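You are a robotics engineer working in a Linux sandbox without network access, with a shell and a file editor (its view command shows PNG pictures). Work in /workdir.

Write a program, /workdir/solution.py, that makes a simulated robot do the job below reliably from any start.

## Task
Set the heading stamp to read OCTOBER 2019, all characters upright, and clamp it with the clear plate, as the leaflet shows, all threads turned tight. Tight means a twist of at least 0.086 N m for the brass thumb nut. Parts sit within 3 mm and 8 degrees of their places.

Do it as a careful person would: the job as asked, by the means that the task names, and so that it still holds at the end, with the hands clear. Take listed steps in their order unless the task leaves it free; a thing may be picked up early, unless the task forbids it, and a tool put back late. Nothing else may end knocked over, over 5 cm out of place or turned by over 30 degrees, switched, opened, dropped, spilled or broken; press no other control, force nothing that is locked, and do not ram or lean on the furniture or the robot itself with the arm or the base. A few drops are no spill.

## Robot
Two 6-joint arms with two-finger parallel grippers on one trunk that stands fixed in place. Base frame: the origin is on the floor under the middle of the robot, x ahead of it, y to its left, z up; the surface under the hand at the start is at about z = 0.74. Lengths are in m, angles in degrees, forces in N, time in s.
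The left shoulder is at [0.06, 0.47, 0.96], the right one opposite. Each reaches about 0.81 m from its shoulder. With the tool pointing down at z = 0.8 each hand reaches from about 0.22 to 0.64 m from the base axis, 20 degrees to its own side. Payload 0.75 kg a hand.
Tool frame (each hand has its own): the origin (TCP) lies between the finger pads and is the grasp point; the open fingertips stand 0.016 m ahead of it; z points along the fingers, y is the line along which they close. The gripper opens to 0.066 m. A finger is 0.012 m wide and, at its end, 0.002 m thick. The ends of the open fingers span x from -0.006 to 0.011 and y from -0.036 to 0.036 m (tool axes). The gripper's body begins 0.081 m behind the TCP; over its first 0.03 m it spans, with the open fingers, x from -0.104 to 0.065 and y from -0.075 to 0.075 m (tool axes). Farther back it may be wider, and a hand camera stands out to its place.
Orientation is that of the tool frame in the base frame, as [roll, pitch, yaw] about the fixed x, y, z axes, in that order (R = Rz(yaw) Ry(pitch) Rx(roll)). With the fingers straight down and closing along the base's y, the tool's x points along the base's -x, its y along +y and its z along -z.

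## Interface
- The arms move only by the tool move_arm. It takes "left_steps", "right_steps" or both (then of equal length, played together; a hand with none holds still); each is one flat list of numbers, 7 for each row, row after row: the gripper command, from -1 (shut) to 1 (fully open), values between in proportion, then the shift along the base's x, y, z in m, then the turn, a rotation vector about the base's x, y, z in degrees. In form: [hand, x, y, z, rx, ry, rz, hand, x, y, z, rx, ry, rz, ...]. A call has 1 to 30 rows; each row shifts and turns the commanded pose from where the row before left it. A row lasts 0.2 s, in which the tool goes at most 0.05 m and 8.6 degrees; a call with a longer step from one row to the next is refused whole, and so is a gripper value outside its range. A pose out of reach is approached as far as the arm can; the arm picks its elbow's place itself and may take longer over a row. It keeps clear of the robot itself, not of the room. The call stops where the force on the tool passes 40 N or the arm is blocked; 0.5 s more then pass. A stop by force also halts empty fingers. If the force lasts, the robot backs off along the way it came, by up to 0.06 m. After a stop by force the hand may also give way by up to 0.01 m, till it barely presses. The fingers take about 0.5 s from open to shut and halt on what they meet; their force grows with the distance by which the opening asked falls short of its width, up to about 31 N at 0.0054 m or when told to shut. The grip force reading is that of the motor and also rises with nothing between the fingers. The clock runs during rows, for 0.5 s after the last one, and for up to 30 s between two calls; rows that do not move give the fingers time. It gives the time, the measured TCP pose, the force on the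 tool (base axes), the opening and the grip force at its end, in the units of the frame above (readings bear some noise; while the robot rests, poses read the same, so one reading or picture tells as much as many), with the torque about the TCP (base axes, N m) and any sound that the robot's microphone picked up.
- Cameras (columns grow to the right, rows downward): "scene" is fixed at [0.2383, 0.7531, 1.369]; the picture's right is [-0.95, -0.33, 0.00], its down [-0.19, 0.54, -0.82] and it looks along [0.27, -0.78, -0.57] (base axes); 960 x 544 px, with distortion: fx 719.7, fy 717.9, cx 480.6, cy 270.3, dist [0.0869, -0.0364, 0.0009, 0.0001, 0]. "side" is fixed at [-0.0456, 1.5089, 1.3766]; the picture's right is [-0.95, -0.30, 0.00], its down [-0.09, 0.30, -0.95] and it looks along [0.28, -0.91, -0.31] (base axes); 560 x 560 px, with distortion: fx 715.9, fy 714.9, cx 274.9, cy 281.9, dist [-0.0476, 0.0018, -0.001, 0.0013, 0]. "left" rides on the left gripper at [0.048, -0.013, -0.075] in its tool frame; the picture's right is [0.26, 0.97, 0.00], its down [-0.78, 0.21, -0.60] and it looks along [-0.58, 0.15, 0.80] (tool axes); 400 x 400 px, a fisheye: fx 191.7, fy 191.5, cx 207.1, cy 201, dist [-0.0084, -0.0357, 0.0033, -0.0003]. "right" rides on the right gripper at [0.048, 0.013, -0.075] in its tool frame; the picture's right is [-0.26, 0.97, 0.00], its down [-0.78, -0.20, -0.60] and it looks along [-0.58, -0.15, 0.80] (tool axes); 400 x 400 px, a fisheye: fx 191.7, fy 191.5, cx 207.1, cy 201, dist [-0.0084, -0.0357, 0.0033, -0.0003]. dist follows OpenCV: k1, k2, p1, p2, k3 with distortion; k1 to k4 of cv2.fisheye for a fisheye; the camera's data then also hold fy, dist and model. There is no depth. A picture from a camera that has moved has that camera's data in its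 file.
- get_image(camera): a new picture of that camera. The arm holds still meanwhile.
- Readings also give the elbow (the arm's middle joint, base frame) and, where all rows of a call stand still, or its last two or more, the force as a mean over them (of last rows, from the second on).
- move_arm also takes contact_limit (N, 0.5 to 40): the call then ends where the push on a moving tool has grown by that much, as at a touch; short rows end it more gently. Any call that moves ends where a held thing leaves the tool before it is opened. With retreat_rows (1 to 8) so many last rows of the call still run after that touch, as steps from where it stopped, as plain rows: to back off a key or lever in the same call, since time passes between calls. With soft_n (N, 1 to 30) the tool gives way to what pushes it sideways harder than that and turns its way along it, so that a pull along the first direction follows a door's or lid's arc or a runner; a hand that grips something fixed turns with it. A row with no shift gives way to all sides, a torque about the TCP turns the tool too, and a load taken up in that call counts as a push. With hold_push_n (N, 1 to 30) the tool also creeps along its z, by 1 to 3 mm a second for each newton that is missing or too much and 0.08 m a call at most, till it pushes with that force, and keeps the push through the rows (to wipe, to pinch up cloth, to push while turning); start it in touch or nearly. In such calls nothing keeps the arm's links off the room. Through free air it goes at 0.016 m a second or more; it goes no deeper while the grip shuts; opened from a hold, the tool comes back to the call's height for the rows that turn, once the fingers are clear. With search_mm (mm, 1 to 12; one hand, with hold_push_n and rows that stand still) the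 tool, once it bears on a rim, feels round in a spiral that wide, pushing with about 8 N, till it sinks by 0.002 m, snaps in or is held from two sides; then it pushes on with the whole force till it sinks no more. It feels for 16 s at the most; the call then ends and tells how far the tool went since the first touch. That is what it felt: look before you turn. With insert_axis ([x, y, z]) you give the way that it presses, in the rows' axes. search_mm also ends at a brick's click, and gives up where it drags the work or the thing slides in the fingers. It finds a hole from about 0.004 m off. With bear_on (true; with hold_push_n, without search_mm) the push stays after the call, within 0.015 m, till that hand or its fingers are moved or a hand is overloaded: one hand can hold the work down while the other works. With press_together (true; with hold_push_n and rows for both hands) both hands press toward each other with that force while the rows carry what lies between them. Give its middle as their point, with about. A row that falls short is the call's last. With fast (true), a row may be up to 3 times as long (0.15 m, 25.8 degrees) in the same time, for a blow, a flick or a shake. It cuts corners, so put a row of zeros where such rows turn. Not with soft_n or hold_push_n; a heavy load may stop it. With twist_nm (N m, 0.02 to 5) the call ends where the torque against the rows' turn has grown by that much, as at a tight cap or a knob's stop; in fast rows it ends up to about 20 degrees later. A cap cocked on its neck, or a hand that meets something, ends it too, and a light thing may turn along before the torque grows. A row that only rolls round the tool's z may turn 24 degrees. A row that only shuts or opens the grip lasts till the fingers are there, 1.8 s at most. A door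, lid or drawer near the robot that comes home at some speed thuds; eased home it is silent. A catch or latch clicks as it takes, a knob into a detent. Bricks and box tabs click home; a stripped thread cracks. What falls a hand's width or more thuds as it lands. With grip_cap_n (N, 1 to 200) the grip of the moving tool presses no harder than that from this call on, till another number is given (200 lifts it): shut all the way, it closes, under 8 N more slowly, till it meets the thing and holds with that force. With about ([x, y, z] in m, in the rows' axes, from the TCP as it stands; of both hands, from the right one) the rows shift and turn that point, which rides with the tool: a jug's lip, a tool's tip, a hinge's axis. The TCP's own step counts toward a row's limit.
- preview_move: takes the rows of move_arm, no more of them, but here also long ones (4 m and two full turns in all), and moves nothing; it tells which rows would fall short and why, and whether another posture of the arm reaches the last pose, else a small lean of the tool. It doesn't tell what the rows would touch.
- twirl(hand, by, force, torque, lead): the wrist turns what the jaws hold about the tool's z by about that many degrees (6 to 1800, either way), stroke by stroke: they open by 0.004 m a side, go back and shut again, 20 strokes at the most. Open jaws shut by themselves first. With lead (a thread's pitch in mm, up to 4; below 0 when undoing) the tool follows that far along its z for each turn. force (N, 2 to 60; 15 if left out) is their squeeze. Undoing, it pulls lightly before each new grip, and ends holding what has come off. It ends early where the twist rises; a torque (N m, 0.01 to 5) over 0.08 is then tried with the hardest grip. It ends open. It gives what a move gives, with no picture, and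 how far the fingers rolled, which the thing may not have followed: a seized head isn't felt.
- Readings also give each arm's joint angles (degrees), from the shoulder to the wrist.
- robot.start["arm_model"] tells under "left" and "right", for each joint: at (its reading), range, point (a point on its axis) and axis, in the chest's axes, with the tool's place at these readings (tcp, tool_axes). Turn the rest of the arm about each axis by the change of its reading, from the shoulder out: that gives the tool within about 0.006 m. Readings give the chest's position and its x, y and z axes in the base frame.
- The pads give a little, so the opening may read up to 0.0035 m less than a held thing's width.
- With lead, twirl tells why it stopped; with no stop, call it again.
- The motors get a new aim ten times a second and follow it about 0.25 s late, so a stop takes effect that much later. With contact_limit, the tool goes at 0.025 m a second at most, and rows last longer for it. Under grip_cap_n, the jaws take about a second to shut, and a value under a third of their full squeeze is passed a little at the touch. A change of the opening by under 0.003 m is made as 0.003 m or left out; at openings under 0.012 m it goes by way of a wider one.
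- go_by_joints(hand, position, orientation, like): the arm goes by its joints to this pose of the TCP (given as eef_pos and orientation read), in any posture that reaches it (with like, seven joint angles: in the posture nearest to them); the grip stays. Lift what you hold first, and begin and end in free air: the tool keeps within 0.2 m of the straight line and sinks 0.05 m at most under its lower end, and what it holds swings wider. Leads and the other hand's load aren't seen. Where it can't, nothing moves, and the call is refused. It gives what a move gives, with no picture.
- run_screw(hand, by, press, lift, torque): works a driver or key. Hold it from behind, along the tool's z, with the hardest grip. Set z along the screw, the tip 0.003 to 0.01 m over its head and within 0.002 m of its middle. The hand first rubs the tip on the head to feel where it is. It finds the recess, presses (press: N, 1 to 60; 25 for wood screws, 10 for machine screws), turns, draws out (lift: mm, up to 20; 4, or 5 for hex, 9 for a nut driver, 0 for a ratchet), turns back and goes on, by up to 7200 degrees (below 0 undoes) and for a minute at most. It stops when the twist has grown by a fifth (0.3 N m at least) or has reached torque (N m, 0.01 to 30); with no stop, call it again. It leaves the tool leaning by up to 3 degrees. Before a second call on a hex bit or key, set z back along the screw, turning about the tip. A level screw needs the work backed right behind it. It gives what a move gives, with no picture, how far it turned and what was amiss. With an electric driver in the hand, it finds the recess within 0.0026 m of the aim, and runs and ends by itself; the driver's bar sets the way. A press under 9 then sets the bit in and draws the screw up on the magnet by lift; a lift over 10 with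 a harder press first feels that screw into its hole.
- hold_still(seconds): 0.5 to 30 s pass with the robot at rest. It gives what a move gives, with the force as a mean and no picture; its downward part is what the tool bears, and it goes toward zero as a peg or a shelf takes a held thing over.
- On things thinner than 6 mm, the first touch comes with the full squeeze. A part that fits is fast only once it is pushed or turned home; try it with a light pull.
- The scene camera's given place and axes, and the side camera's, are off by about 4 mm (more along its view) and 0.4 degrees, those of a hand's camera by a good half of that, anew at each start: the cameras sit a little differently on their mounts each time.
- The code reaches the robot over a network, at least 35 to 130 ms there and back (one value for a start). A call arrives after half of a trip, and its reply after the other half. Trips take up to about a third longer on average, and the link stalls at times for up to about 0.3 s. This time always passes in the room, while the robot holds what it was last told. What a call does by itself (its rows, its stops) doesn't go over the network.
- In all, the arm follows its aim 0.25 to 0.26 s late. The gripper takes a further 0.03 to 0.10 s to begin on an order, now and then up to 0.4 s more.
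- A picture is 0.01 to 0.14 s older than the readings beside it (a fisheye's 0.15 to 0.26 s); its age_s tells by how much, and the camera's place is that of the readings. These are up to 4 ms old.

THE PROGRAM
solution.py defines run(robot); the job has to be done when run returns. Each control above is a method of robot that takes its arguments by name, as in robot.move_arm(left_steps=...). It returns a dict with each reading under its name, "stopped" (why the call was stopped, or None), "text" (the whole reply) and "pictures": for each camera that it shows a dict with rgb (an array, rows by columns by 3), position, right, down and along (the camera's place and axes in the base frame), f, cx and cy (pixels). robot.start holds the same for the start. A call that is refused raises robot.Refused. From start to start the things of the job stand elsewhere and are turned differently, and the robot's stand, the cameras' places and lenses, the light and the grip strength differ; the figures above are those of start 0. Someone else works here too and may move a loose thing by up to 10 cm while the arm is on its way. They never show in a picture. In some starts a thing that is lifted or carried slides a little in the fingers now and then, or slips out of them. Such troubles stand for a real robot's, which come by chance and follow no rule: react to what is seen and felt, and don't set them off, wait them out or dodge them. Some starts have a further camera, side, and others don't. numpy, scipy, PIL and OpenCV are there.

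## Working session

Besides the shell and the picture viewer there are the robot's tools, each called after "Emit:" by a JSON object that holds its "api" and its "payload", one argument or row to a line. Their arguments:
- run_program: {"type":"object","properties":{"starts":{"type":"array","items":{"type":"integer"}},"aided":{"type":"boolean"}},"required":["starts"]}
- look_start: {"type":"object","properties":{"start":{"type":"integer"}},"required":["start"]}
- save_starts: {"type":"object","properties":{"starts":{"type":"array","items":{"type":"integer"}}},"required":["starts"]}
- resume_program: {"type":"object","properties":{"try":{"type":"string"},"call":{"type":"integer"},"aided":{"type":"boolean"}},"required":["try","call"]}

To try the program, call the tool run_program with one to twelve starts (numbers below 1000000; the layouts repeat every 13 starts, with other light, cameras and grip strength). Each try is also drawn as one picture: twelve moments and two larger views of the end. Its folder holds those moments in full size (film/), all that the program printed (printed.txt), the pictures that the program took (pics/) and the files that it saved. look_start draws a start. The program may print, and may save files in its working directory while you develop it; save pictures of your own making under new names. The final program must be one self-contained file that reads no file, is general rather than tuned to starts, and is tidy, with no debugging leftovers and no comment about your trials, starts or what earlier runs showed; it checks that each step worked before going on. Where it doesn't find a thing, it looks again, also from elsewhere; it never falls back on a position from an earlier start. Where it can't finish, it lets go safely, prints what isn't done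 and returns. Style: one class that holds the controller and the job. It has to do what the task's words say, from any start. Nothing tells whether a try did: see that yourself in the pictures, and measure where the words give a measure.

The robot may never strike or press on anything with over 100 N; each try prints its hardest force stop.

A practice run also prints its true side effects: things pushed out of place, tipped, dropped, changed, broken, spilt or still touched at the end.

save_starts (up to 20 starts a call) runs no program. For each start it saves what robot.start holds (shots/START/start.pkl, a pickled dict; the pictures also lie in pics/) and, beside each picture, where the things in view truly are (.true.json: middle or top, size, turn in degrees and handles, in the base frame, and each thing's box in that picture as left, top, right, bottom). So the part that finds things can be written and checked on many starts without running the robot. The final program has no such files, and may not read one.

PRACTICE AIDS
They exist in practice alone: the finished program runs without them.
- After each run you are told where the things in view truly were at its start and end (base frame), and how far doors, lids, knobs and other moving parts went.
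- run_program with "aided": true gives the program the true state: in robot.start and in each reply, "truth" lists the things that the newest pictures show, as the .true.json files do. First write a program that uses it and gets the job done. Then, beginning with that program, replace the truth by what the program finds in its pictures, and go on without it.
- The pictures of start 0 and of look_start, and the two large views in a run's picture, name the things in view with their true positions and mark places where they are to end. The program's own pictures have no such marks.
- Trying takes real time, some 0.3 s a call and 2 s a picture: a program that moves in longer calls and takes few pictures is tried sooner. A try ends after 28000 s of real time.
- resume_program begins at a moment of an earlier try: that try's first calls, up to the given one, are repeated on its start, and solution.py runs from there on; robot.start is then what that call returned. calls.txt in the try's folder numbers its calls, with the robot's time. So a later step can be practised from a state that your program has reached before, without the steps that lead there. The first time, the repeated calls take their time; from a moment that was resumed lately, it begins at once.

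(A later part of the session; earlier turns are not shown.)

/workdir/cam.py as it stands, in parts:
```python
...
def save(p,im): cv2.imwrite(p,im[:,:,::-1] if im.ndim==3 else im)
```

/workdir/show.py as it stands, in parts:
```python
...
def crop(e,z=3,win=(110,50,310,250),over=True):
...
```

Emit:
{"api": "run_program", "payload": {
  "starts": [1001,1002,1003,1004,1005,1006,1007]
}}

```text
start 1001: the program ran to its end; ended at 1641 s after 643 calls; force stops 0; side effects: none; picture: runs/067_start1001/film.png
truly, at the start (base frame, m): stamp frame middle [0.324, -0.175, 0.765], turned -116.0 degrees; letter o peg middle [0.549, 0.023, 0.756], turned -18.0 degrees; letter c peg middle [0.443, 0.036, 0.756], turned 69.0 degrees; letter t peg middle [0.538, 0.298, 0.756], turned -125.0 degrees; letter o peg middle [0.417, 0.164, 0.756], turned -120.0 degrees; letter b peg middle [0.38, 0.113, 0.756], turned -128.0 degrees; letter e peg middle [0.665, 0.231, 0.756], turned 143.0 degrees; letter r peg middle [0.681, 0.324, 0.756], turned -52.0 degrees; figure two peg middle [0.519, -0.029, 0.756], turned -91.0 degrees; figure zero peg middle [0.453, -0.058, 0.756], turned 158.0 degrees; figure one peg middle [0.372, -0.342, 0.756], turned 42.0 degrees; figure nine peg middle [0.61, -0.235, 0.756], turned 119.0 degrees; clear clamp plate middle [0.607, -0.063, 0.753], turned 92.0 degrees; brass thumb nut middle [0.5, -0.173, 0.747], turned -3.0 degrees; brass thumb nut middle [0.691, -0.216, 0.747], turned 139.0 degrees; letter m peg middle [0.528, 0.103, 0.764], turned -90.0 degrees
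truly, at the end (base frame, m): stamp frame middle [0.321, -0.175, 0.765], turned -119.0 degrees; letter o peg middle [0.367, -0.13, 0.758], turned -119.0 degrees; letter c peg middle [0.357, -0.148, 0.758], turned -119.0 degrees; letter t peg middle [0.347, -0.166, 0.758], turned -119.0 degrees; letter o peg middle [0.337, -0.184, 0.758], turned -119.0 degrees; letter b peg middle [0.327, -0.201, 0.758], turned -119.0 degrees; letter e peg middle [0.317, -0.22, 0.758], turned -119.0 degrees; letter r peg middle [0.307, -0.238, 0.758], turned -119.0 degrees; figure two peg middle [0.32, -0.14, 0.758], turned -119.0 degrees; figure zero peg middle [0.31, -0.158, 0.758], turned -119.0 degrees; figure one peg middle [0.3, -0.176, 0.758], turned -119.0 degrees; figure nine peg middle [0.291, -0.193, 0.758], turned -119.0 degrees; clear clamp plate middle [0.322, -0.175, 0.788], turned -119.0 degrees; brass thumb nut middle [0.362, -0.101, 0.788], turned -88.0 degrees; brass thumb nut middle [0.28, -0.25, 0.788], turned -59.0 degrees; figure three peg middle [0.551, -0.327, 0.764], turned 180.0 degrees
Done.

start 1002: the program ran to its end; ended at 1584 s after 652 calls; force stops 0; side effects: none; picture: runs/067_start1002/film.png
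truly, at the start (base frame, m): stamp frame middle [0.519, -0.137, 0.765], turned 6.0 degrees; letter o peg middle [0.382, -0.176, 0.756], turned 18.0 degrees; letter c peg middle [0.418, -0.004, 0.756], turned -104.0 degrees; letter t peg middle [0.488, -0.065, 0.756], turned -84.0 degrees; letter o peg middle [0.622, 0.04, 0.756], turned -2.0 degrees; letter b peg middle [0.363, -0.111, 0.756], turned -149.0 degrees; letter e peg middle [0.653, -0.123, 0.756], turned 41.0 degrees; letter r peg middle [0.631, 0.088, 0.756], turned -130.0 degrees; figure two peg middle [0.603, -0.392, 0.756], turned -31.0 degrees; figure zero peg middle [0.323, -0.392, 0.756], turned 148.0 degrees; figure one peg middle [0.535, -0.343, 0.756], turned -141.0 degrees; figure nine peg middle [0.294, -0.343, 0.748], turned 19.0 degrees; clear clamp plate middle [0.314, 0.108, 0.753], turned 97.0 degrees; brass thumb nut middle [0.536, -0.265, 0.747], turned -47.0 degrees; brass thumb nut middle [0.556, -0.452, 0.747], turned -44.0 degrees; letter m peg middle [0.478, 0.053, 0.764], turned -90.0 degrees
truly, at the end (base frame, m): stamp frame middle [0.492, -0.148, 0.765], turned -41.0 degrees; letter o peg middle [0.457, -0.094, 0.758], turned -40.0 degrees; letter c peg middle [0.473, -0.108, 0.758], turned -42.0 degrees; letter t peg middle [0.489, -0.121, 0.758], turned -40.0 degrees; letter o peg middle [0.504, -0.134, 0.758], turned -40.0 degrees; letter b peg middle [0.519, -0.147, 0.758], turned -40.0 degrees; letter e peg middle [0.535, -0.16, 0.758], turned -41.0 degrees; letter r peg middle [0.551, -0.174, 0.758], turned -40.0 degrees; figure two peg middle [0.458, -0.142, 0.758], turned -41.0 degrees; figure zero peg middle [0.473, -0.154, 0.758], turned -40.0 degrees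; figure one peg middle [0.488, -0.168, 0.758], turned -40.0 degrees; figure nine peg middle [0.504, -0.181, 0.758], turned -40.0 degrees; clear clamp plate middle [0.492, -0.148, 0.788], turned 140.0 degrees; brass thumb nut middle [0.428, -0.093, 0.788], turned 15.0 degrees; brass thumb nut middle [0.557, -0.203, 0.788], turned 119.0 degrees; figure three peg middle [0.392, -0.336, 0.764], turned 166.0 degrees
Setback: the plate isn't where it was
Setback: the right arm has stopped: stopped in row 4 (right hand): the held thing left the tool; the commanded pose is now the measured one
Setback: the nut won't go onto its stud
Done.

start 1003: the program ran to its end; ended at 1803 s after 696 calls; force stops 0; side effects: none; picture: runs/067_start1003/film.png
truly, at the start (base frame, m): stamp frame middle [0.48, -0.02, 0.765], turned -90.0 degrees; letter o peg middle [0.63, 0.215, 0.756], turned -91.0 degrees; letter c peg middle [0.376, 0.037, 0.756], turned 179.0 degrees; letter t peg middle [0.369, -0.031, 0.756], turned -174.0 degrees; letter o peg middle [0.348, -0.085, 0.756], turned -102.0 degrees; letter b peg middle [0.643, 0.181, 0.756], turned 167.0 degrees; letter e peg middle [0.353, 0.09, 0.756], turned 36.0 degrees; letter r peg middle [0.559, 0.092, 0.756], turned -68.0 degrees; figure two peg middle [0.302, -0.047, 0.756], turned -175.0 degrees; figure zero peg middle [0.61, -0.241, 0.756], turned -33.0 degrees; figure one peg middle [0.561, -0.372, 0.756], turned -176.0 degrees; figure nine peg middle [0.553, -0.259, 0.756], turned 141.0 degrees; clear clamp plate middle [0.609, -0.046, 0.753], turned -69.0 degrees; brass thumb nut middle [0.365, -0.267, 0.747], turned -121.0 degrees; brass thumb nut middle [0.565, -0.181, 0.747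], turned 94.0 degrees; letter m peg middle [0.478, 0.153, 0.764], turned -90.0 degrees
truly, at the end (base frame, m): stamp frame middle [0.477, -0.012, 0.765], turned -90.0 degrees; letter o peg middle [0.495, -0.012, 0.758], turned -90.0 degrees; letter c peg middle [0.495, 0.029, 0.758], turned -90.0 degrees; letter t peg middle [0.496, 0.009, 0.758], turned -90.0 degrees; letter o peg middle [0.495, 0.05, 0.758], turned -90.0 degrees; letter b peg middle [0.495, -0.032, 0.758], turned -90.0 degrees; letter e peg middle [0.496, -0.053, 0.758], turned -90.0 degrees; letter r peg middle [0.496, -0.073, 0.758], turned -90.0 degrees; figure two peg middle [0.459, 0.019, 0.758], turned -90.0 degrees; figure zero peg middle [0.46, -0.002, 0.758], turned -90.0 degrees; figure one peg middle [0.46, -0.022, 0.758], turned -89.0 degrees; figure nine peg middle [0.46, -0.043, 0.758], turned -89.0 degrees; clear clamp plate middle [0.478, -0.012, 0.788], turned -90.0 degrees; brass thumb nut middle [0.478, -0.097, 0.788], turned -54.0 degrees; brass thumb nut middle [0.477, 0.073, 0.788], turned 102.0 degrees; figure three peg middle [0.501, -0.277, 0.764], turned 180.0 degrees
Setback: things have moved around the peg
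Setback: things have moved around the peg
Setback: the plate isn't where it was
Setback: the plate isn't where it was
Done.

start 1004: the program ran to its end; ended at 1500 s after 617 calls; force stops 0; side effects: none; picture: runs/067_start1004/film.png
truly, at the start (base frame, m): stamp frame middle [0.368, -0.105, 0.765], turned 172.0 degrees; letter o peg middle [0.363, 0.151, 0.756], turned -128.0 degrees; letter c peg middle [0.575, 0.335, 0.756], turned -6.0 degrees; letter t peg middle [0.324, 0.062, 0.756], turned 154.0 degrees; letter o peg middle [0.478, 0.067, 0.756], turned 63.0 degrees; letter b peg middle [0.661, 0.248, 0.756], turned -125.0 degrees; letter e peg middle [0.512, 0.334, 0.756], turned 9.0 degrees; letter r peg middle [0.431, 0.046, 0.756], turned 59.0 degrees; figure two peg middle [0.315, -0.191, 0.756], turned -169.0 degrees; figure zero peg middle [0.511, -0.35, 0.756], turned -129.0 degrees; figure one peg middle [0.568, -0.365, 0.756], turned 104.0 degrees; figure nine peg middle [0.588, -0.242, 0.756], turned 122.0 degrees; clear clamp plate middle [0.579, -0.017, 0.753], turned 75.0 degrees; brass thumb nut middle [0.593, -0.176, 0.747], turned 21.0 degrees; brass thumb nut middle [0.676, -0.334, 0.747], turned 14.0 degrees; letter m peg middle [0.478, 0.153, 0.764], turned -90.0 degrees
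truly, at the end (base frame, m): stamp frame middle [0.37, -0.106, 0.765], turned 172.0 degrees; letter o peg middle [0.367, -0.124, 0.758], turned 172.0 degrees; letter c peg middle [0.408, -0.129, 0.758], turned 172.0 degrees; letter t peg middle [0.388, -0.126, 0.758], turned 172.0 degrees; letter o peg middle [0.428, -0.131, 0.758], turned 172.0 degrees; letter b peg middle [0.347, -0.121, 0.758], turned 173.0 degrees; letter e peg middle [0.326, -0.118, 0.758], turned 172.0 degrees; letter r peg middle [0.306, -0.115, 0.758], turned 172.0 degrees; figure two peg middle [0.403, -0.091, 0.758], turned 173.0 degrees; figure zero peg middle [0.382, -0.09, 0.758], turned 172.0 degrees; figure one peg middle [0.361, -0.087, 0.758], turned 172.0 degrees; figure nine peg middle [0.341, -0.084, 0.758], turned 172.0 degrees; clear clamp plate middle [0.37, -0.105, 0.788], turned -7.0 degrees; brass thumb nut middle [0.454, -0.117, 0.788], turned -152.0 degrees; brass thumb nut middle [0.285, -0.094, 0.788], turned 177.0 degrees; figure three peg middle [0.501, -0.277, 0.764], turned -180.0 degrees
Done.

start 1005: the program ran to its end; ended at 1655 s after 699 calls; force stops 0; side effects: none; picture: runs/067_start1005/film.png
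truly, at the start (base frame, m): stamp frame middle [0.414, -0.106, 0.765], turned 51.0 degrees; letter o peg middle [0.397, 0.043, 0.756], turned 121.0 degrees; letter c peg middle [0.538, -0.048, 0.756], turned -67.0 degrees; letter t peg middle [0.554, 0.269, 0.756], turned 157.0 degrees; letter o peg middle [0.426, 0.2, 0.756], turned -175.0 degrees; letter b peg middle [0.65, 0.029, 0.756], turned 149.0 degrees; letter e peg middle [0.617, 0.071, 0.756], turned -4.0 degrees; letter r peg middle [0.559, -0.09, 0.756], turned -156.0 degrees; figure two peg middle [0.399, -0.393, 0.748], turned 78.0 degrees; figure zero peg middle [0.6, -0.381, 0.756], turned -56.0 degrees; figure one peg middle [0.388, -0.32, 0.756], turned -133.0 degrees; figure nine peg middle [0.467, -0.276, 0.756], turned 69.0 degrees; clear clamp plate middle [0.623, -0.146, 0.753], turned -95.0 degrees; brass thumb nut middle [0.542, -0.2, 0.747], turned 32.0 degrees; brass thumb nut middle [0.342, -0.279, 0.747], turned -73.0 degrees; letter m peg middle [0.478, 0.053, 0.764], turned -90.0 degrees
truly, at the end (base frame, m): stamp frame middle [0.395, -0.127, 0.765], turned 51.0 degrees; letter o peg middle [0.342, -0.164, 0.758], turned 51.0 degrees; letter c peg middle [0.356, -0.148, 0.758], turned 51.0 degrees; letter t peg middle [0.369, -0.132, 0.758], turned 51.0 degrees; letter o peg middle [0.381, -0.115, 0.758], turned 51.0 degrees; letter b peg middle [0.394, -0.1, 0.758], turned 51.0 degrees; letter e peg middle [0.406, -0.084, 0.758], turned 51.0 degrees; letter r peg middle [0.419, -0.068, 0.758], turned 52.0 degrees; figure two peg middle [0.39, -0.162, 0.758], turned 52.0 degrees; figure zero peg middle [0.402, -0.146, 0.758], turned 51.0 degrees; figure one peg middle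 [0.415, -0.13, 0.758], turned 51.0 degrees; figure nine peg middle [0.428, -0.114, 0.758], turned 52.0 degrees; clear clamp plate middle [0.395, -0.126, 0.788], turned 51.0 degrees; brass thumb nut middle [0.448, -0.061, 0.788], turned 86.0 degrees; brass thumb nut middle [0.342, -0.194, 0.788], turned 133.0 degrees; figure three peg middle [0.499, -0.423, 0.764], turned 178.0 degrees
Setback: the nut won't go onto its stud
Done.

start 1006: the program ran to its end; ended at 1475 s after 607 calls; force stops 0; side effects: none; picture: runs/067_start1006/film.png
truly, at the start (base frame, m): stamp frame middle [0.482, -0.125, 0.765], turned -90.0 degrees; letter o peg middle [0.428, 0.092, 0.756], turned -137.0 degrees; letter c peg middle [0.695, 0.188, 0.756], turned -159.0 degrees; letter t peg middle [0.361, -0.311, 0.756], turned 146.0 degrees; letter o peg middle [0.647, -0.184, 0.756], turned -86.0 degrees; letter b peg middle [0.591, -0.106, 0.756], turned -72.0 degrees; letter e peg middle [0.431, 0.234, 0.756], turned -11.0 degrees; letter r peg middle [0.567, -0.044, 0.756], turned -81.0 degrees; figure two peg middle [0.613, -0.461, 0.756], turned 42.0 degrees; figure zero peg middle [0.665, -0.254, 0.756], turned -117.0 degrees; figure one peg middle [0.407, -0.443, 0.756], turned -44.0 degrees; figure nine peg middle [0.393, -0.407, 0.756], turned -176.0 degrees; clear clamp plate middle [0.358, -0.131, 0.753], turned -71.0 degrees; brass thumb nut middle [0.553, -0.155, 0.747], turned 150.0 degrees; brass thumb nut middle [0.623, -0.309, 0.747], turned 146.0 degrees; letter m peg middle [0.478, 0.053, 0.764], turned -90.0 degrees
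truly, at the end (base frame, m): stamp frame middle [0.464, -0.14, 0.765], turned -79.0 degrees; letter o peg middle [0.482, -0.136, 0.758], turned -79.0 degrees; letter c peg middle [0.474, -0.096, 0.758], turned -79.0 degrees; letter t peg middle [0.479, -0.116, 0.758], turned -80.0 degrees; letter o peg middle [0.47, -0.076, 0.758], turned -79.0 degrees; letter b peg middle [0.486, -0.157, 0.758], turned -79.0 degrees; letter e peg middle [0.49, -0.176, 0.758], turned -79.0 degrees; letter r peg middle [0.494, -0.197, 0.758], turned -79.0 degrees; figure two peg middle [0.441, -0.113, 0.758], turned -79.0 degrees; figure zero peg middle [0.445, -0.133, 0.758], turned -79.0 degrees; figure one peg middle [0.449, -0.153, 0.758], turned -78.0 degrees; figure nine peg middle [0.452, -0.173, 0.758], turned -80.0 degrees; clear clamp plate middle [0.465, -0.139, 0.788], turned -79.0 degrees; brass thumb nut middle [0.449, -0.056, 0.788], turned 24.0 degrees; brass thumb nut middle [0.48, -0.223, 0.788], turned 49.0 degrees; figure three peg middle [0.501, -0.377, 0.764], turned 180.0 degrees
Setback: the nut won't go onto its stud
Done.

start 1007: the program ran to its end; ended at 1601 s after 621 calls; force stops 0; side effects: none; picture: runs/067_start1007/film.png
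truly, at the start (base frame, m): stamp frame middle [0.419, -0.084, 0.765], turned -17.0 degrees; letter o peg middle [0.675, 0.146, 0.756], turned 31.0 degrees; letter c peg middle [0.408, 0.044, 0.756], turned -149.0 degrees; letter t peg middle [0.4, 0.004, 0.756], turned -166.0 degrees; letter o peg middle [0.374, 0.229, 0.756], turned -147.0 degrees; letter b peg middle [0.501, 0.276, 0.756], turned -162.0 degrees; letter e peg middle [0.576, 0.276, 0.756], turned -125.0 degrees; letter r peg middle [0.609, 0.313, 0.756], turned 165.0 degrees; figure two peg middle [0.636, -0.365, 0.756], turned -82.0 degrees; figure zero peg middle [0.558, -0.3, 0.756], turned 151.0 degrees; figure one peg middle [0.495, -0.187, 0.756], turned -127.0 degrees; figure nine peg middle [0.398, -0.233, 0.756], turned -51.0 degrees; clear clamp plate middle [0.575, -0.054, 0.753], turned -95.0 degrees; brass thumb nut middle [0.477, -0.416, 0.747], turned 20.0 degrees; brass thumb nut middle [0.292, -0.379, 0.747], turned 125.0 degrees; letter m peg middle [0.478, 0.103, 0.764], turned -90.0 degrees
truly, at the end (base frame, m): stamp frame middle [0.419, -0.082, 0.765], turned -20.0 degrees; letter o peg middle [0.425, -0.066, 0.758], turned -20.0 degrees; letter c peg middle [0.386, -0.052, 0.758], turned -20.0 degrees; letter t peg middle [0.406, -0.058, 0.758], turned -20.0 degrees; letter o peg middle [0.367, -0.045, 0.758], turned -20.0 degrees; letter b peg middle [0.444, -0.072, 0.758], turned -19.0 degrees; letter e peg middle [0.463, -0.079, 0.758], turned -20.0 degrees; letter r peg middle [0.482, -0.087, 0.758], turned -20.0 degrees; figure two peg middle [0.384, -0.089, 0.758], turned -20.0 degrees; figure zero peg middle [0.403, -0.096, 0.758], turned -20.0 degrees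; figure one peg middle [0.423, -0.103, 0.758], turned -20.0 degrees; figure nine peg middle [0.442, -0.109, 0.758], turned -20.0 degrees; clear clamp plate middle [0.418, -0.082, 0.788], turned -20.0 degrees; brass thumb nut middle [0.499, -0.111, 0.788], turned 73.0 degrees; brass thumb nut middle [0.339, -0.053, 0.788], turned -7.0 degrees; figure three peg middle [0.501, -0.327, 0.764], turned 180.0 degrees
Setback: the plate isn't where it was
Setback: the nut won't go onto its stud
Done.
```

```bash
cd /workdir && cmp solution.py final_v4.py && echo same && ls runs/067_start1002 runs/067_start1002/film && python3 -c "
from PIL import Image
im=Image.open('runs/067_start1002/film.png'); print(im.size); im.thumbnail((1300,800)); im.save('view/f.png')"
```

```text
same
runs/067_start1002:
calls.txt
film
film.png
pics
printed.txt
solution.py

runs/067_start1002/film:
00_0s.png
01_35s.png
02_81s.png
03_155s.png
04_233s.png
05_376s.png
06_522s.png
07_801s.png
08_938s.png
09_1100s.png
10_1361s.png
11_1584s.png
(1280, 1000)
```

View /workdir/view/f.png

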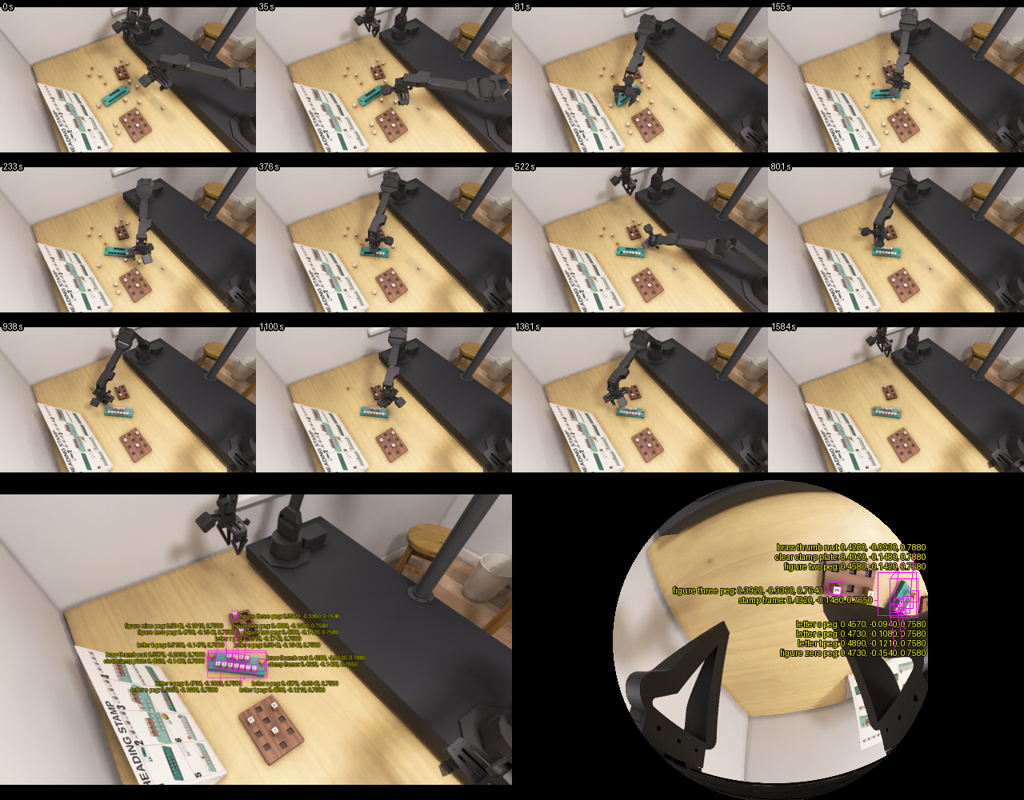

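Emit:
{"api": "run_program", "payload": {
  "starts": [1008,1009,1010,1011,1012,1013]
}}

```text
start 1008: the program ran to its end; ended at 1380 s after 567 calls; force stops 0; side effects: none; picture: runs/068_start1008/film.png
truly, at the start (base frame, m): stamp frame middle [0.505, -0.109, 0.765], turned -92.0 degrees; letter o peg middle [0.672, -0.074, 0.756], turned 75.0 degrees; letter c peg middle [0.397, -0.128, 0.756], turned -133.0 degrees; letter t peg middle [0.677, -0.168, 0.756], turned 61.0 degrees; letter o peg middle [0.359, 0.279, 0.756], turned -86.0 degrees; letter b peg middle [0.423, -0.085, 0.756], turned 54.0 degrees; letter e peg middle [0.388, 0.103, 0.756], turned -93.0 degrees; letter r peg middle [0.397, 0.003, 0.756], turned -174.0 degrees; figure two peg middle [0.326, -0.146, 0.756], turned -60.0 degrees; figure zero peg middle [0.413, -0.223, 0.756], turned 66.0 degrees; figure one peg middle [0.572, -0.363, 0.756], turned -46.0 degrees; figure nine peg middle [0.545, -0.495, 0.756], turned -97.0 degrees; clear clamp plate middle [0.595, -0.12, 0.753], turned -90.0 degrees; brass thumb nut middle [0.631, -0.302, 0.747], turned -10.0 degrees; brass thumb nut middle [0.619, -0.45, 0.747], turned -70.0 degrees; figure eight peg middle [0.501, -0.293, 0.764], turned -90.0 degrees
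truly, at the end (base frame, m): stamp frame middle [0.475, -0.136, 0.765], turned -77.0 degrees; letter o peg middle [0.479, -0.073, 0.758], turned -77.0 degrees; letter c peg middle [0.484, -0.093, 0.758], turned -77.0 degrees; letter t peg middle [0.488, -0.112, 0.758], turned -77.0 degrees; letter o peg middle [0.493, -0.132, 0.758], turned -77.0 degrees; letter b peg middle [0.497, -0.152, 0.758], turned -77.0 degrees; letter e peg middle [0.502, -0.172, 0.758], turned -78.0 degrees; letter r peg middle [0.507, -0.192, 0.758], turned -77.0 degrees; figure two peg middle [0.452, -0.109, 0.758], turned -77.0 degrees; figure zero peg middle [0.456, -0.13, 0.758], turned -77.0 degrees; figure one peg middle [0.46, -0.15, 0.758], turned -77.0 degrees; figure nine peg middle [0.465, -0.17, 0.758], turned -77.0 degrees; clear clamp plate middle [0.476, -0.136, 0.788], turned -77.0 degrees; brass thumb nut middle [0.457, -0.053, 0.788], turned 120.0 degrees; brass thumb nut middle [0.494, -0.219, 0.788], turned -1.0 degrees; figure three peg middle [0.501, -0.377, 0.764], turned 180.0 degrees
Done.

start 1009: the program ran to its end; ended at 1359 s after 567 calls; force stops 0; side effects: none; picture: runs/068_start1009/film.png
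truly, at the start (base frame, m): stamp frame middle [0.435, -0.097, 0.765], turned -8.0 degrees; letter o peg middle [0.473, 0.251, 0.756], turned -129.0 degrees; letter c peg middle [0.326, 0.133, 0.756], turned 6.0 degrees; letter t peg middle [0.513, 0.215, 0.756], turned 150.0 degrees; letter o peg middle [0.604, 0.13, 0.756], turned 35.0 degrees; letter b peg middle [0.426, 0.069, 0.756], turned -120.0 degrees; letter e peg middle [0.343, -0.009, 0.756], turned -155.0 degrees; letter r peg middle [0.653, -0.044, 0.756], turned -11.0 degrees; figure two peg middle [0.625, -0.284, 0.756], turned 86.0 degrees; figure zero peg middle [0.385, -0.341, 0.756], turned -146.0 degrees; figure one peg middle [0.642, -0.413, 0.756], turned -151.0 degrees; figure nine peg middle [0.491, -0.178, 0.756], turned -77.0 degrees; clear clamp plate middle [0.593, -0.153, 0.753], turned -90.0 degrees; brass thumb nut middle [0.458, -0.456, 0.747], turned -81.0 degrees; brass thumb nut middle [0.555, -0.356, 0.747], turned 171.0 degrees; letter m peg middle [0.478, 0.053, 0.764], turned -90.0 degrees
truly, at the end (base frame, m): stamp frame middle [0.436, -0.098, 0.765], turned -9.0 degrees; letter o peg middle [0.439, -0.081, 0.758], turned -9.0 degrees; letter c peg middle [0.398, -0.074, 0.758], turned -9.0 degrees; letter t peg middle [0.419, -0.077, 0.758], turned -9.0 degrees; letter o peg middle [0.379, -0.07, 0.758], turned -9.0 degrees; letter b peg middle [0.459, -0.084, 0.758], turned -9.0 degrees; letter e peg middle [0.479, -0.087, 0.758], turned -9.0 degrees; letter r peg middle [0.5, -0.09, 0.758], turned -9.0 degrees; figure two peg middle [0.404, -0.111, 0.758], turned -9.0 degrees; figure zero peg middle [0.423, -0.114, 0.758], turned -9.0 degrees; figure one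 peg middle [0.444, -0.117, 0.758], turned -9.0 degrees; figure nine peg middle [0.464, -0.12, 0.758], turned -9.0 degrees; clear clamp plate middle [0.436, -0.098, 0.788], turned -9.0 degrees; brass thumb nut middle [0.52, -0.112, 0.788], turned 31.0 degrees; brass thumb nut middle [0.352, -0.085, 0.788], turned 69.0 degrees; figure three peg middle [0.501, -0.377, 0.764], turned 180.0 degrees
Done.

start 1010: the program ran to its end; ended at 1428 s after 591 calls; force stops 0; side effects: none; picture: runs/068_start1010/film.png
truly, at the start (base frame, m): stamp frame middle [0.411, -0.089, 0.765], turned 11.0 degrees; letter o peg middle [0.394, 0.04, 0.756], turned 89.0 degrees; letter c peg middle [0.337, 0.159, 0.756], turned 40.0 degrees; letter t peg middle [0.325, 0.044, 0.756], turned 178.0 degrees; letter o peg middle [0.405, -0.012, 0.756], turned -82.0 degrees; letter b peg middle [0.627, 0.277, 0.756], turned -157.0 degrees; letter e peg middle [0.647, 0.182, 0.756], turned 91.0 degrees; letter r peg middle [0.7, 0.197, 0.756], turned -1.0 degrees; figure two peg middle [0.673, -0.283, 0.756], turned -74.0 degrees; figure zero peg middle [0.32, -0.249, 0.756], turned 82.0 degrees; figure one peg middle [0.478, 0.02, 0.756], turned -13.0 degrees; figure nine peg middle [0.347, -0.193, 0.756], turned -131.0 degrees; clear clamp plate middle [0.568, -0.054, 0.753], turned -86.0 degrees; brass thumb nut middle [0.63, -0.077, 0.747], turned 174.0 degrees; brass thumb nut middle [0.604, -0.301, 0.747], turned -163.0 degrees; figure eight peg middle [0.501, -0.193, 0.764], turned -90.0 degrees
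truly, at the end (base frame, m): stamp frame middle [0.4, -0.097, 0.765], turned 12.0 degrees; letter o peg middle [0.396, -0.079, 0.758], turned 12.0 degrees; letter c peg middle [0.356, -0.088, 0.758], turned 12.0 degrees; letter t peg middle [0.376, -0.084, 0.758], turned 11.0 degrees; letter o peg middle [0.335, -0.092, 0.758], turned 12.0 degrees; letter b peg middle [0.416, -0.075, 0.758], turned 12.0 degrees; letter e peg middle [0.436, -0.07, 0.758], turned 12.0 degrees; letter r peg middle [0.456, -0.066, 0.758], turned 12.0 degrees; figure two peg middle [0.373, -0.121, 0.758], turned 12.0 degrees; figure zero peg middle [0.394, -0.116, 0.758], turned 12.0 degrees; figure one peg middle [0.413, -0.112, 0.758], turned 12.0 degrees; figure nine peg middle [0.434, -0.108, 0.758], turned 12.0 degrees; clear clamp plate middle [0.399, -0.097, 0.788], turned -168.0 degrees; brass thumb nut middle [0.317, -0.115, 0.788], turned 6.0 degrees; brass thumb nut middle [0.483, -0.079, 0.788], turned -33.0 degrees; figure three peg middle [0.501, -0.277, 0.764], turned -180.0 degrees
Done.

start 1011: the program ran to its end; ended at 1389 s after 557 calls; force stops 0; side effects: none; picture: runs/068_start1011/film.png
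truly, at the start (base frame, m): stamp frame middle [0.494, -0.018, 0.765], turned -88.0 degrees; letter o peg middle [0.641, -0.051, 0.756], turned -2.0 degrees; letter c peg middle [0.325, -0.034, 0.756], turned -148.0 degrees; letter t peg middle [0.456, 0.358, 0.756], turned -74.0 degrees; letter o peg middle [0.406, -0.11, 0.756], turned -164.0 degrees; letter b peg middle [0.314, 0.115, 0.756], turned 72.0 degrees; letter e peg middle [0.61, 0.254, 0.756], turned 43.0 degrees; letter r peg middle [0.516, 0.335, 0.756], turned 102.0 degrees; figure two peg middle [0.617, -0.234, 0.756], turned 58.0 degrees; figure zero peg middle [0.352, -0.117, 0.756], turned 146.0 degrees; figure one peg middle [0.556, -0.14, 0.756], turned -89.0 degrees; figure nine peg middle [0.578, -0.207, 0.756], turned -40.0 degrees; clear clamp plate middle [0.637, 0.092, 0.753], turned -90.0 degrees; brass thumb nut middle [0.597, -0.335, 0.747], turned -67.0 degrees; brass thumb nut middle [0.417, -0.02, 0.747], turned 107.0 degrees; letter m peg middle [0.478, 0.153, 0.764], turned -90.0 degrees
truly, at the end (base frame, m): stamp frame middle [0.456, -0.016, 0.765], turned -60.0 degrees; letter o peg middle [0.471, -0.006, 0.758], turned -60.0 degrees; letter c peg middle [0.45, 0.029, 0.758], turned -60.0 degrees; letter t peg middle [0.461, 0.011, 0.758], turned -60.0 degrees; letter o peg middle [0.44, 0.047, 0.758], turned -60.0 degrees; letter b peg middle [0.482, -0.025, 0.758], turned -60.0 degrees; letter e peg middle [0.492, -0.042, 0.758], turned -60.0 degrees; letter r peg middle [0.502, -0.061, 0.758], turned -60.0 degrees; figure two peg middle [0.425, 0.002, 0.758], turned -60.0 degrees; figure zero peg middle [0.435, -0.016, 0.758], turned -60.0 degrees; figure one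 peg middle [0.445, -0.034, 0.758], turned -60.0 degrees; figure nine peg middle [0.456, -0.051, 0.758], turned -60.0 degrees; clear clamp plate middle [0.457, -0.016, 0.788], turned -60.0 degrees; brass thumb nut middle [0.498, -0.089, 0.788], turned 45.0 degrees; brass thumb nut middle [0.413, 0.058, 0.788], turned 14.0 degrees; figure three peg middle [0.501, -0.277, 0.764], turned 180.0 degrees
Done.

start 1012: the program ran to its end; ended at 1398 s after 593 calls; force stops 0; side effects: none; picture: runs/068_start1012/film.png
truly, at the start (base frame, m): stamp frame middle [0.405, -0.11, 0.765], turned -39.0 degrees; letter o peg middle [0.355, 0.055, 0.756], turned 94.0 degrees; letter c peg middle [0.565, -0.054, 0.756], turned 23.0 degrees; letter t peg middle [0.596, 0.056, 0.756], turned -9.0 degrees; letter o peg middle [0.396, 0.024, 0.756], turned -86.0 degrees; letter b peg middle [0.472, 0.21, 0.756], turned -92.0 degrees; letter e peg middle [0.374, 0.105, 0.756], turned -103.0 degrees; letter r peg middle [0.622, 0.007, 0.756], turned -33.0 degrees; figure two peg middle [0.612, -0.455, 0.756], turned -106.0 degrees; figure zero peg middle [0.352, -0.232, 0.756], turned -11.0 degrees; figure one peg middle [0.535, -0.141, 0.756], turned -2.0 degrees; figure nine peg middle [0.305, -0.411, 0.756], turned 150.0 degrees; clear clamp plate middle [0.652, -0.17, 0.753], turned -91.0 degrees; brass thumb nut middle [0.572, -0.108, 0.747], turned 22.0 degrees; brass thumb nut middle [0.576, -0.332, 0.747], turned 31.0 degrees; figure eight peg middle [0.501, -0.293, 0.764], turned -90.0 degrees
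truly, at the end (base frame, m): stamp frame middle [0.408, -0.11, 0.765], turned -36.0 degrees; letter o peg middle [0.418, -0.095, 0.758], turned -36.0 degrees; letter c peg middle [0.385, -0.071, 0.758], turned -36.0 degrees; letter t peg middle [0.402, -0.083, 0.758], turned -36.0 degrees; letter o peg middle [0.369, -0.059, 0.758], turned -36.0 degrees; letter b peg middle [0.435, -0.107, 0.758], turned -36.0 degrees; letter e peg middle [0.451, -0.119, 0.758], turned -36.0 degrees; letter r peg middle [0.468, -0.131, 0.758], turned -36.0 degrees; figure two peg middle [0.372, -0.106, 0.758], turned -36.0 degrees; figure zero peg middle [0.39, -0.118, 0.758], turned -36.0 degrees; figure one peg middle [0.406, -0.13, 0.758], turned -36.0 degrees; figure nine peg middle [0.422, -0.142, 0.758], turned -36.0 degrees; clear clamp plate middle [0.408, -0.11, 0.788], turned 144.0 degrees; brass thumb nut middle [0.339, -0.06, 0.788], turned 83.0 degrees; brass thumb nut middle [0.477, -0.16, 0.788], turned 157.0 degrees; figure three peg middle [0.501, -0.377, 0.764], turned 180.0 degrees
Done.

start 1013: the program ran to its end; ended at 1642 s after 626 calls; force stops 0; side effects: none; picture: runs/068_start1013/film.png
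truly, at the start (base frame, m): stamp frame middle [0.367, -0.054, 0.765], turned -117.0 degrees; letter o peg middle [0.514, 0.071, 0.748], turned 89.0 degrees; letter c peg middle [0.639, 0.017, 0.756], turned -132.0 degrees; letter t peg middle [0.639, -0.182, 0.756], turned -108.0 degrees; letter o peg middle [0.475, 0.052, 0.756], turned 44.0 degrees; letter b peg middle [0.308, 0.139, 0.756], turned -86.0 degrees; letter e peg middle [0.475, 0.351, 0.756], turned -89.0 degrees; letter r peg middle [0.268, 0.107, 0.756], turned -67.0 degrees; figure two peg middle [0.509, -0.129, 0.756], turned -180.0 degrees; figure zero peg middle [0.385, -0.344, 0.756], turned 43.0 degrees; figure one peg middle [0.394, -0.211, 0.756], turned 105.0 degrees; figure nine peg middle [0.298, -0.19, 0.756], turned -96.0 degrees; clear clamp plate middle [0.58, -0.015, 0.753], turned -88.0 degrees; brass thumb nut middle [0.56, -0.275, 0.747], turned -110.0 degrees; brass thumb nut middle [0.316, -0.268, 0.747], turned -146.0 degrees; figure eight peg middle [0.501, -0.193, 0.764], turned -90.0 degrees
truly, at the end (base frame, m): stamp frame middle [0.369, -0.056, 0.765], turned -119.0 degrees; letter o peg middle [0.385, -0.064, 0.758], turned -119.0 degrees; letter c peg middle [0.404, -0.028, 0.758], turned -119.0 degrees; letter t peg middle [0.394, -0.046, 0.758], turned -119.0 degrees; letter o peg middle [0.414, -0.011, 0.758], turned -119.0 degrees; letter b peg middle [0.374, -0.082, 0.758], turned -119.0 degrees; letter e peg middle [0.364, -0.101, 0.758], turned -119.0 degrees; letter r peg middle [0.355, -0.118, 0.758], turned -119.0 degrees; figure two peg middle [0.368, -0.02, 0.758], turned -119.0 degrees; figure zero peg middle [0.358, -0.038, 0.758], turned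 -119.0 degrees; figure one peg middle [0.348, -0.056, 0.758], turned -119.0 degrees; figure nine peg middle [0.338, -0.074, 0.758], turned -119.0 degrees; clear clamp plate middle [0.369, -0.056, 0.788], turned -119.0 degrees; brass thumb nut middle [0.328, -0.13, 0.788], turned -23.0 degrees; brass thumb nut middle [0.41, 0.019, 0.788], turned 52.0 degrees; figure three peg middle [0.501, -0.277, 0.764], turned 180.0 degrees
Done.
```

```bash
cd /workdir && python3 - <<'E'
import glob
from PIL import Image, ImageDraw
ds=sorted(glob.glob('runs/067_*')+glob.glob('runs/068_*'))
sheet=Image.new('RGB',(1300,780))
for k,d in enumerate(ds):
    p=sorted(glob.glob(d+'/pics/*.png')+glob.glob(d+'/pics/*.jpg'))[-1]
    im=Image.open(p).convert('RGB').crop((80,0,330,250)).resize((260,260),Image.LANCZOS)
    ImageDraw.Draw(im).text((4,4),d[-4:],fill=(255,0,0))
    sheet.paste(im,(260*(k%5),260*(k//5)))
    print(p, open(d+'/solution.py').read()==open('solution.py').read(), 'strokes at 0.095:', open(d+'/calls.txt').read().count('0.095'))
sheet.save('view/ends.png')
E
tail -22 runs/068_start1013/calls.txt | cut -c1-200
```

```text
runs/067_start1001/pics/702_right.png True strokes at 0.095: 0
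runs/067_start1002/pics/710_right.png True strokes at 0.095: 0
runs/067_start1003/pics/755_right.png True strokes at 0.095: 0
runs/067_start1004/pics/673_right.png True strokes at 0.095: 0
runs/067_start1005/pics/757_right.png True strokes at 0.095: 0
runs/067_start1006/pics/665_right.png True strokes at 0.095: 0
runs/067_start1007/pics/679_right.png True strokes at 0.095: 0
runs/068_start1008/pics/623_right.png True strokes at 0.095: 0
runs/068_start1009/pics/622_right.png True strokes at 0.095: 0
runs/068_start1010/pics/648_right.png True strokes at 0.095: 0
runs/068_start1011/pics/613_right.png True strokes at 0.095: 0
runs/068_start1012/pics/649_right.png True strokes at 0.095: 0
runs/068_start1013/pics/683_right.png True strokes at 0.095: 0
605 1597.6 s move_arm
606 1600.0 s move_arm
607 1602.6 s move_arm
608 1602.7 s get_image
609 1605.6 s move_arm
610 1607.0 s move_arm
611 1609.2 s move_arm
612 1612.2 s move_arm
613 1614.0 s move_arm
614 1616.1 s move_arm
615 1619.3 s move_arm
616 1620.3 s move_arm
617 1621.4 s move_arm
618 1622.8 s move_arm
619 1625.0 s move_arm
620 1625.7 s move_arm
621 1626.5 s go_by_joints
622 1631.3 s move_arm
623 1635.3 s move_arm
624 1635.3 s get_image
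625 1638.7 s move_arm
626 1641.9 s move_arm
```

View /workdir/view/ends.png

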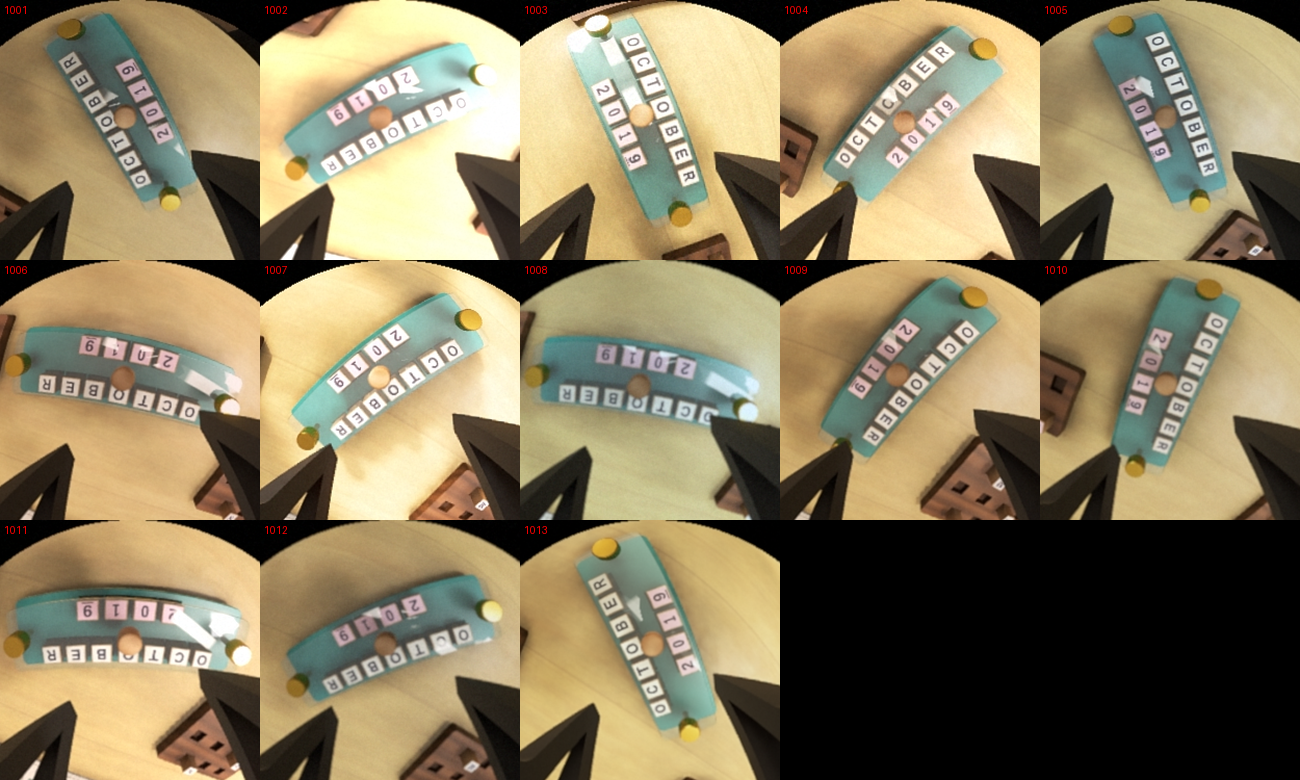

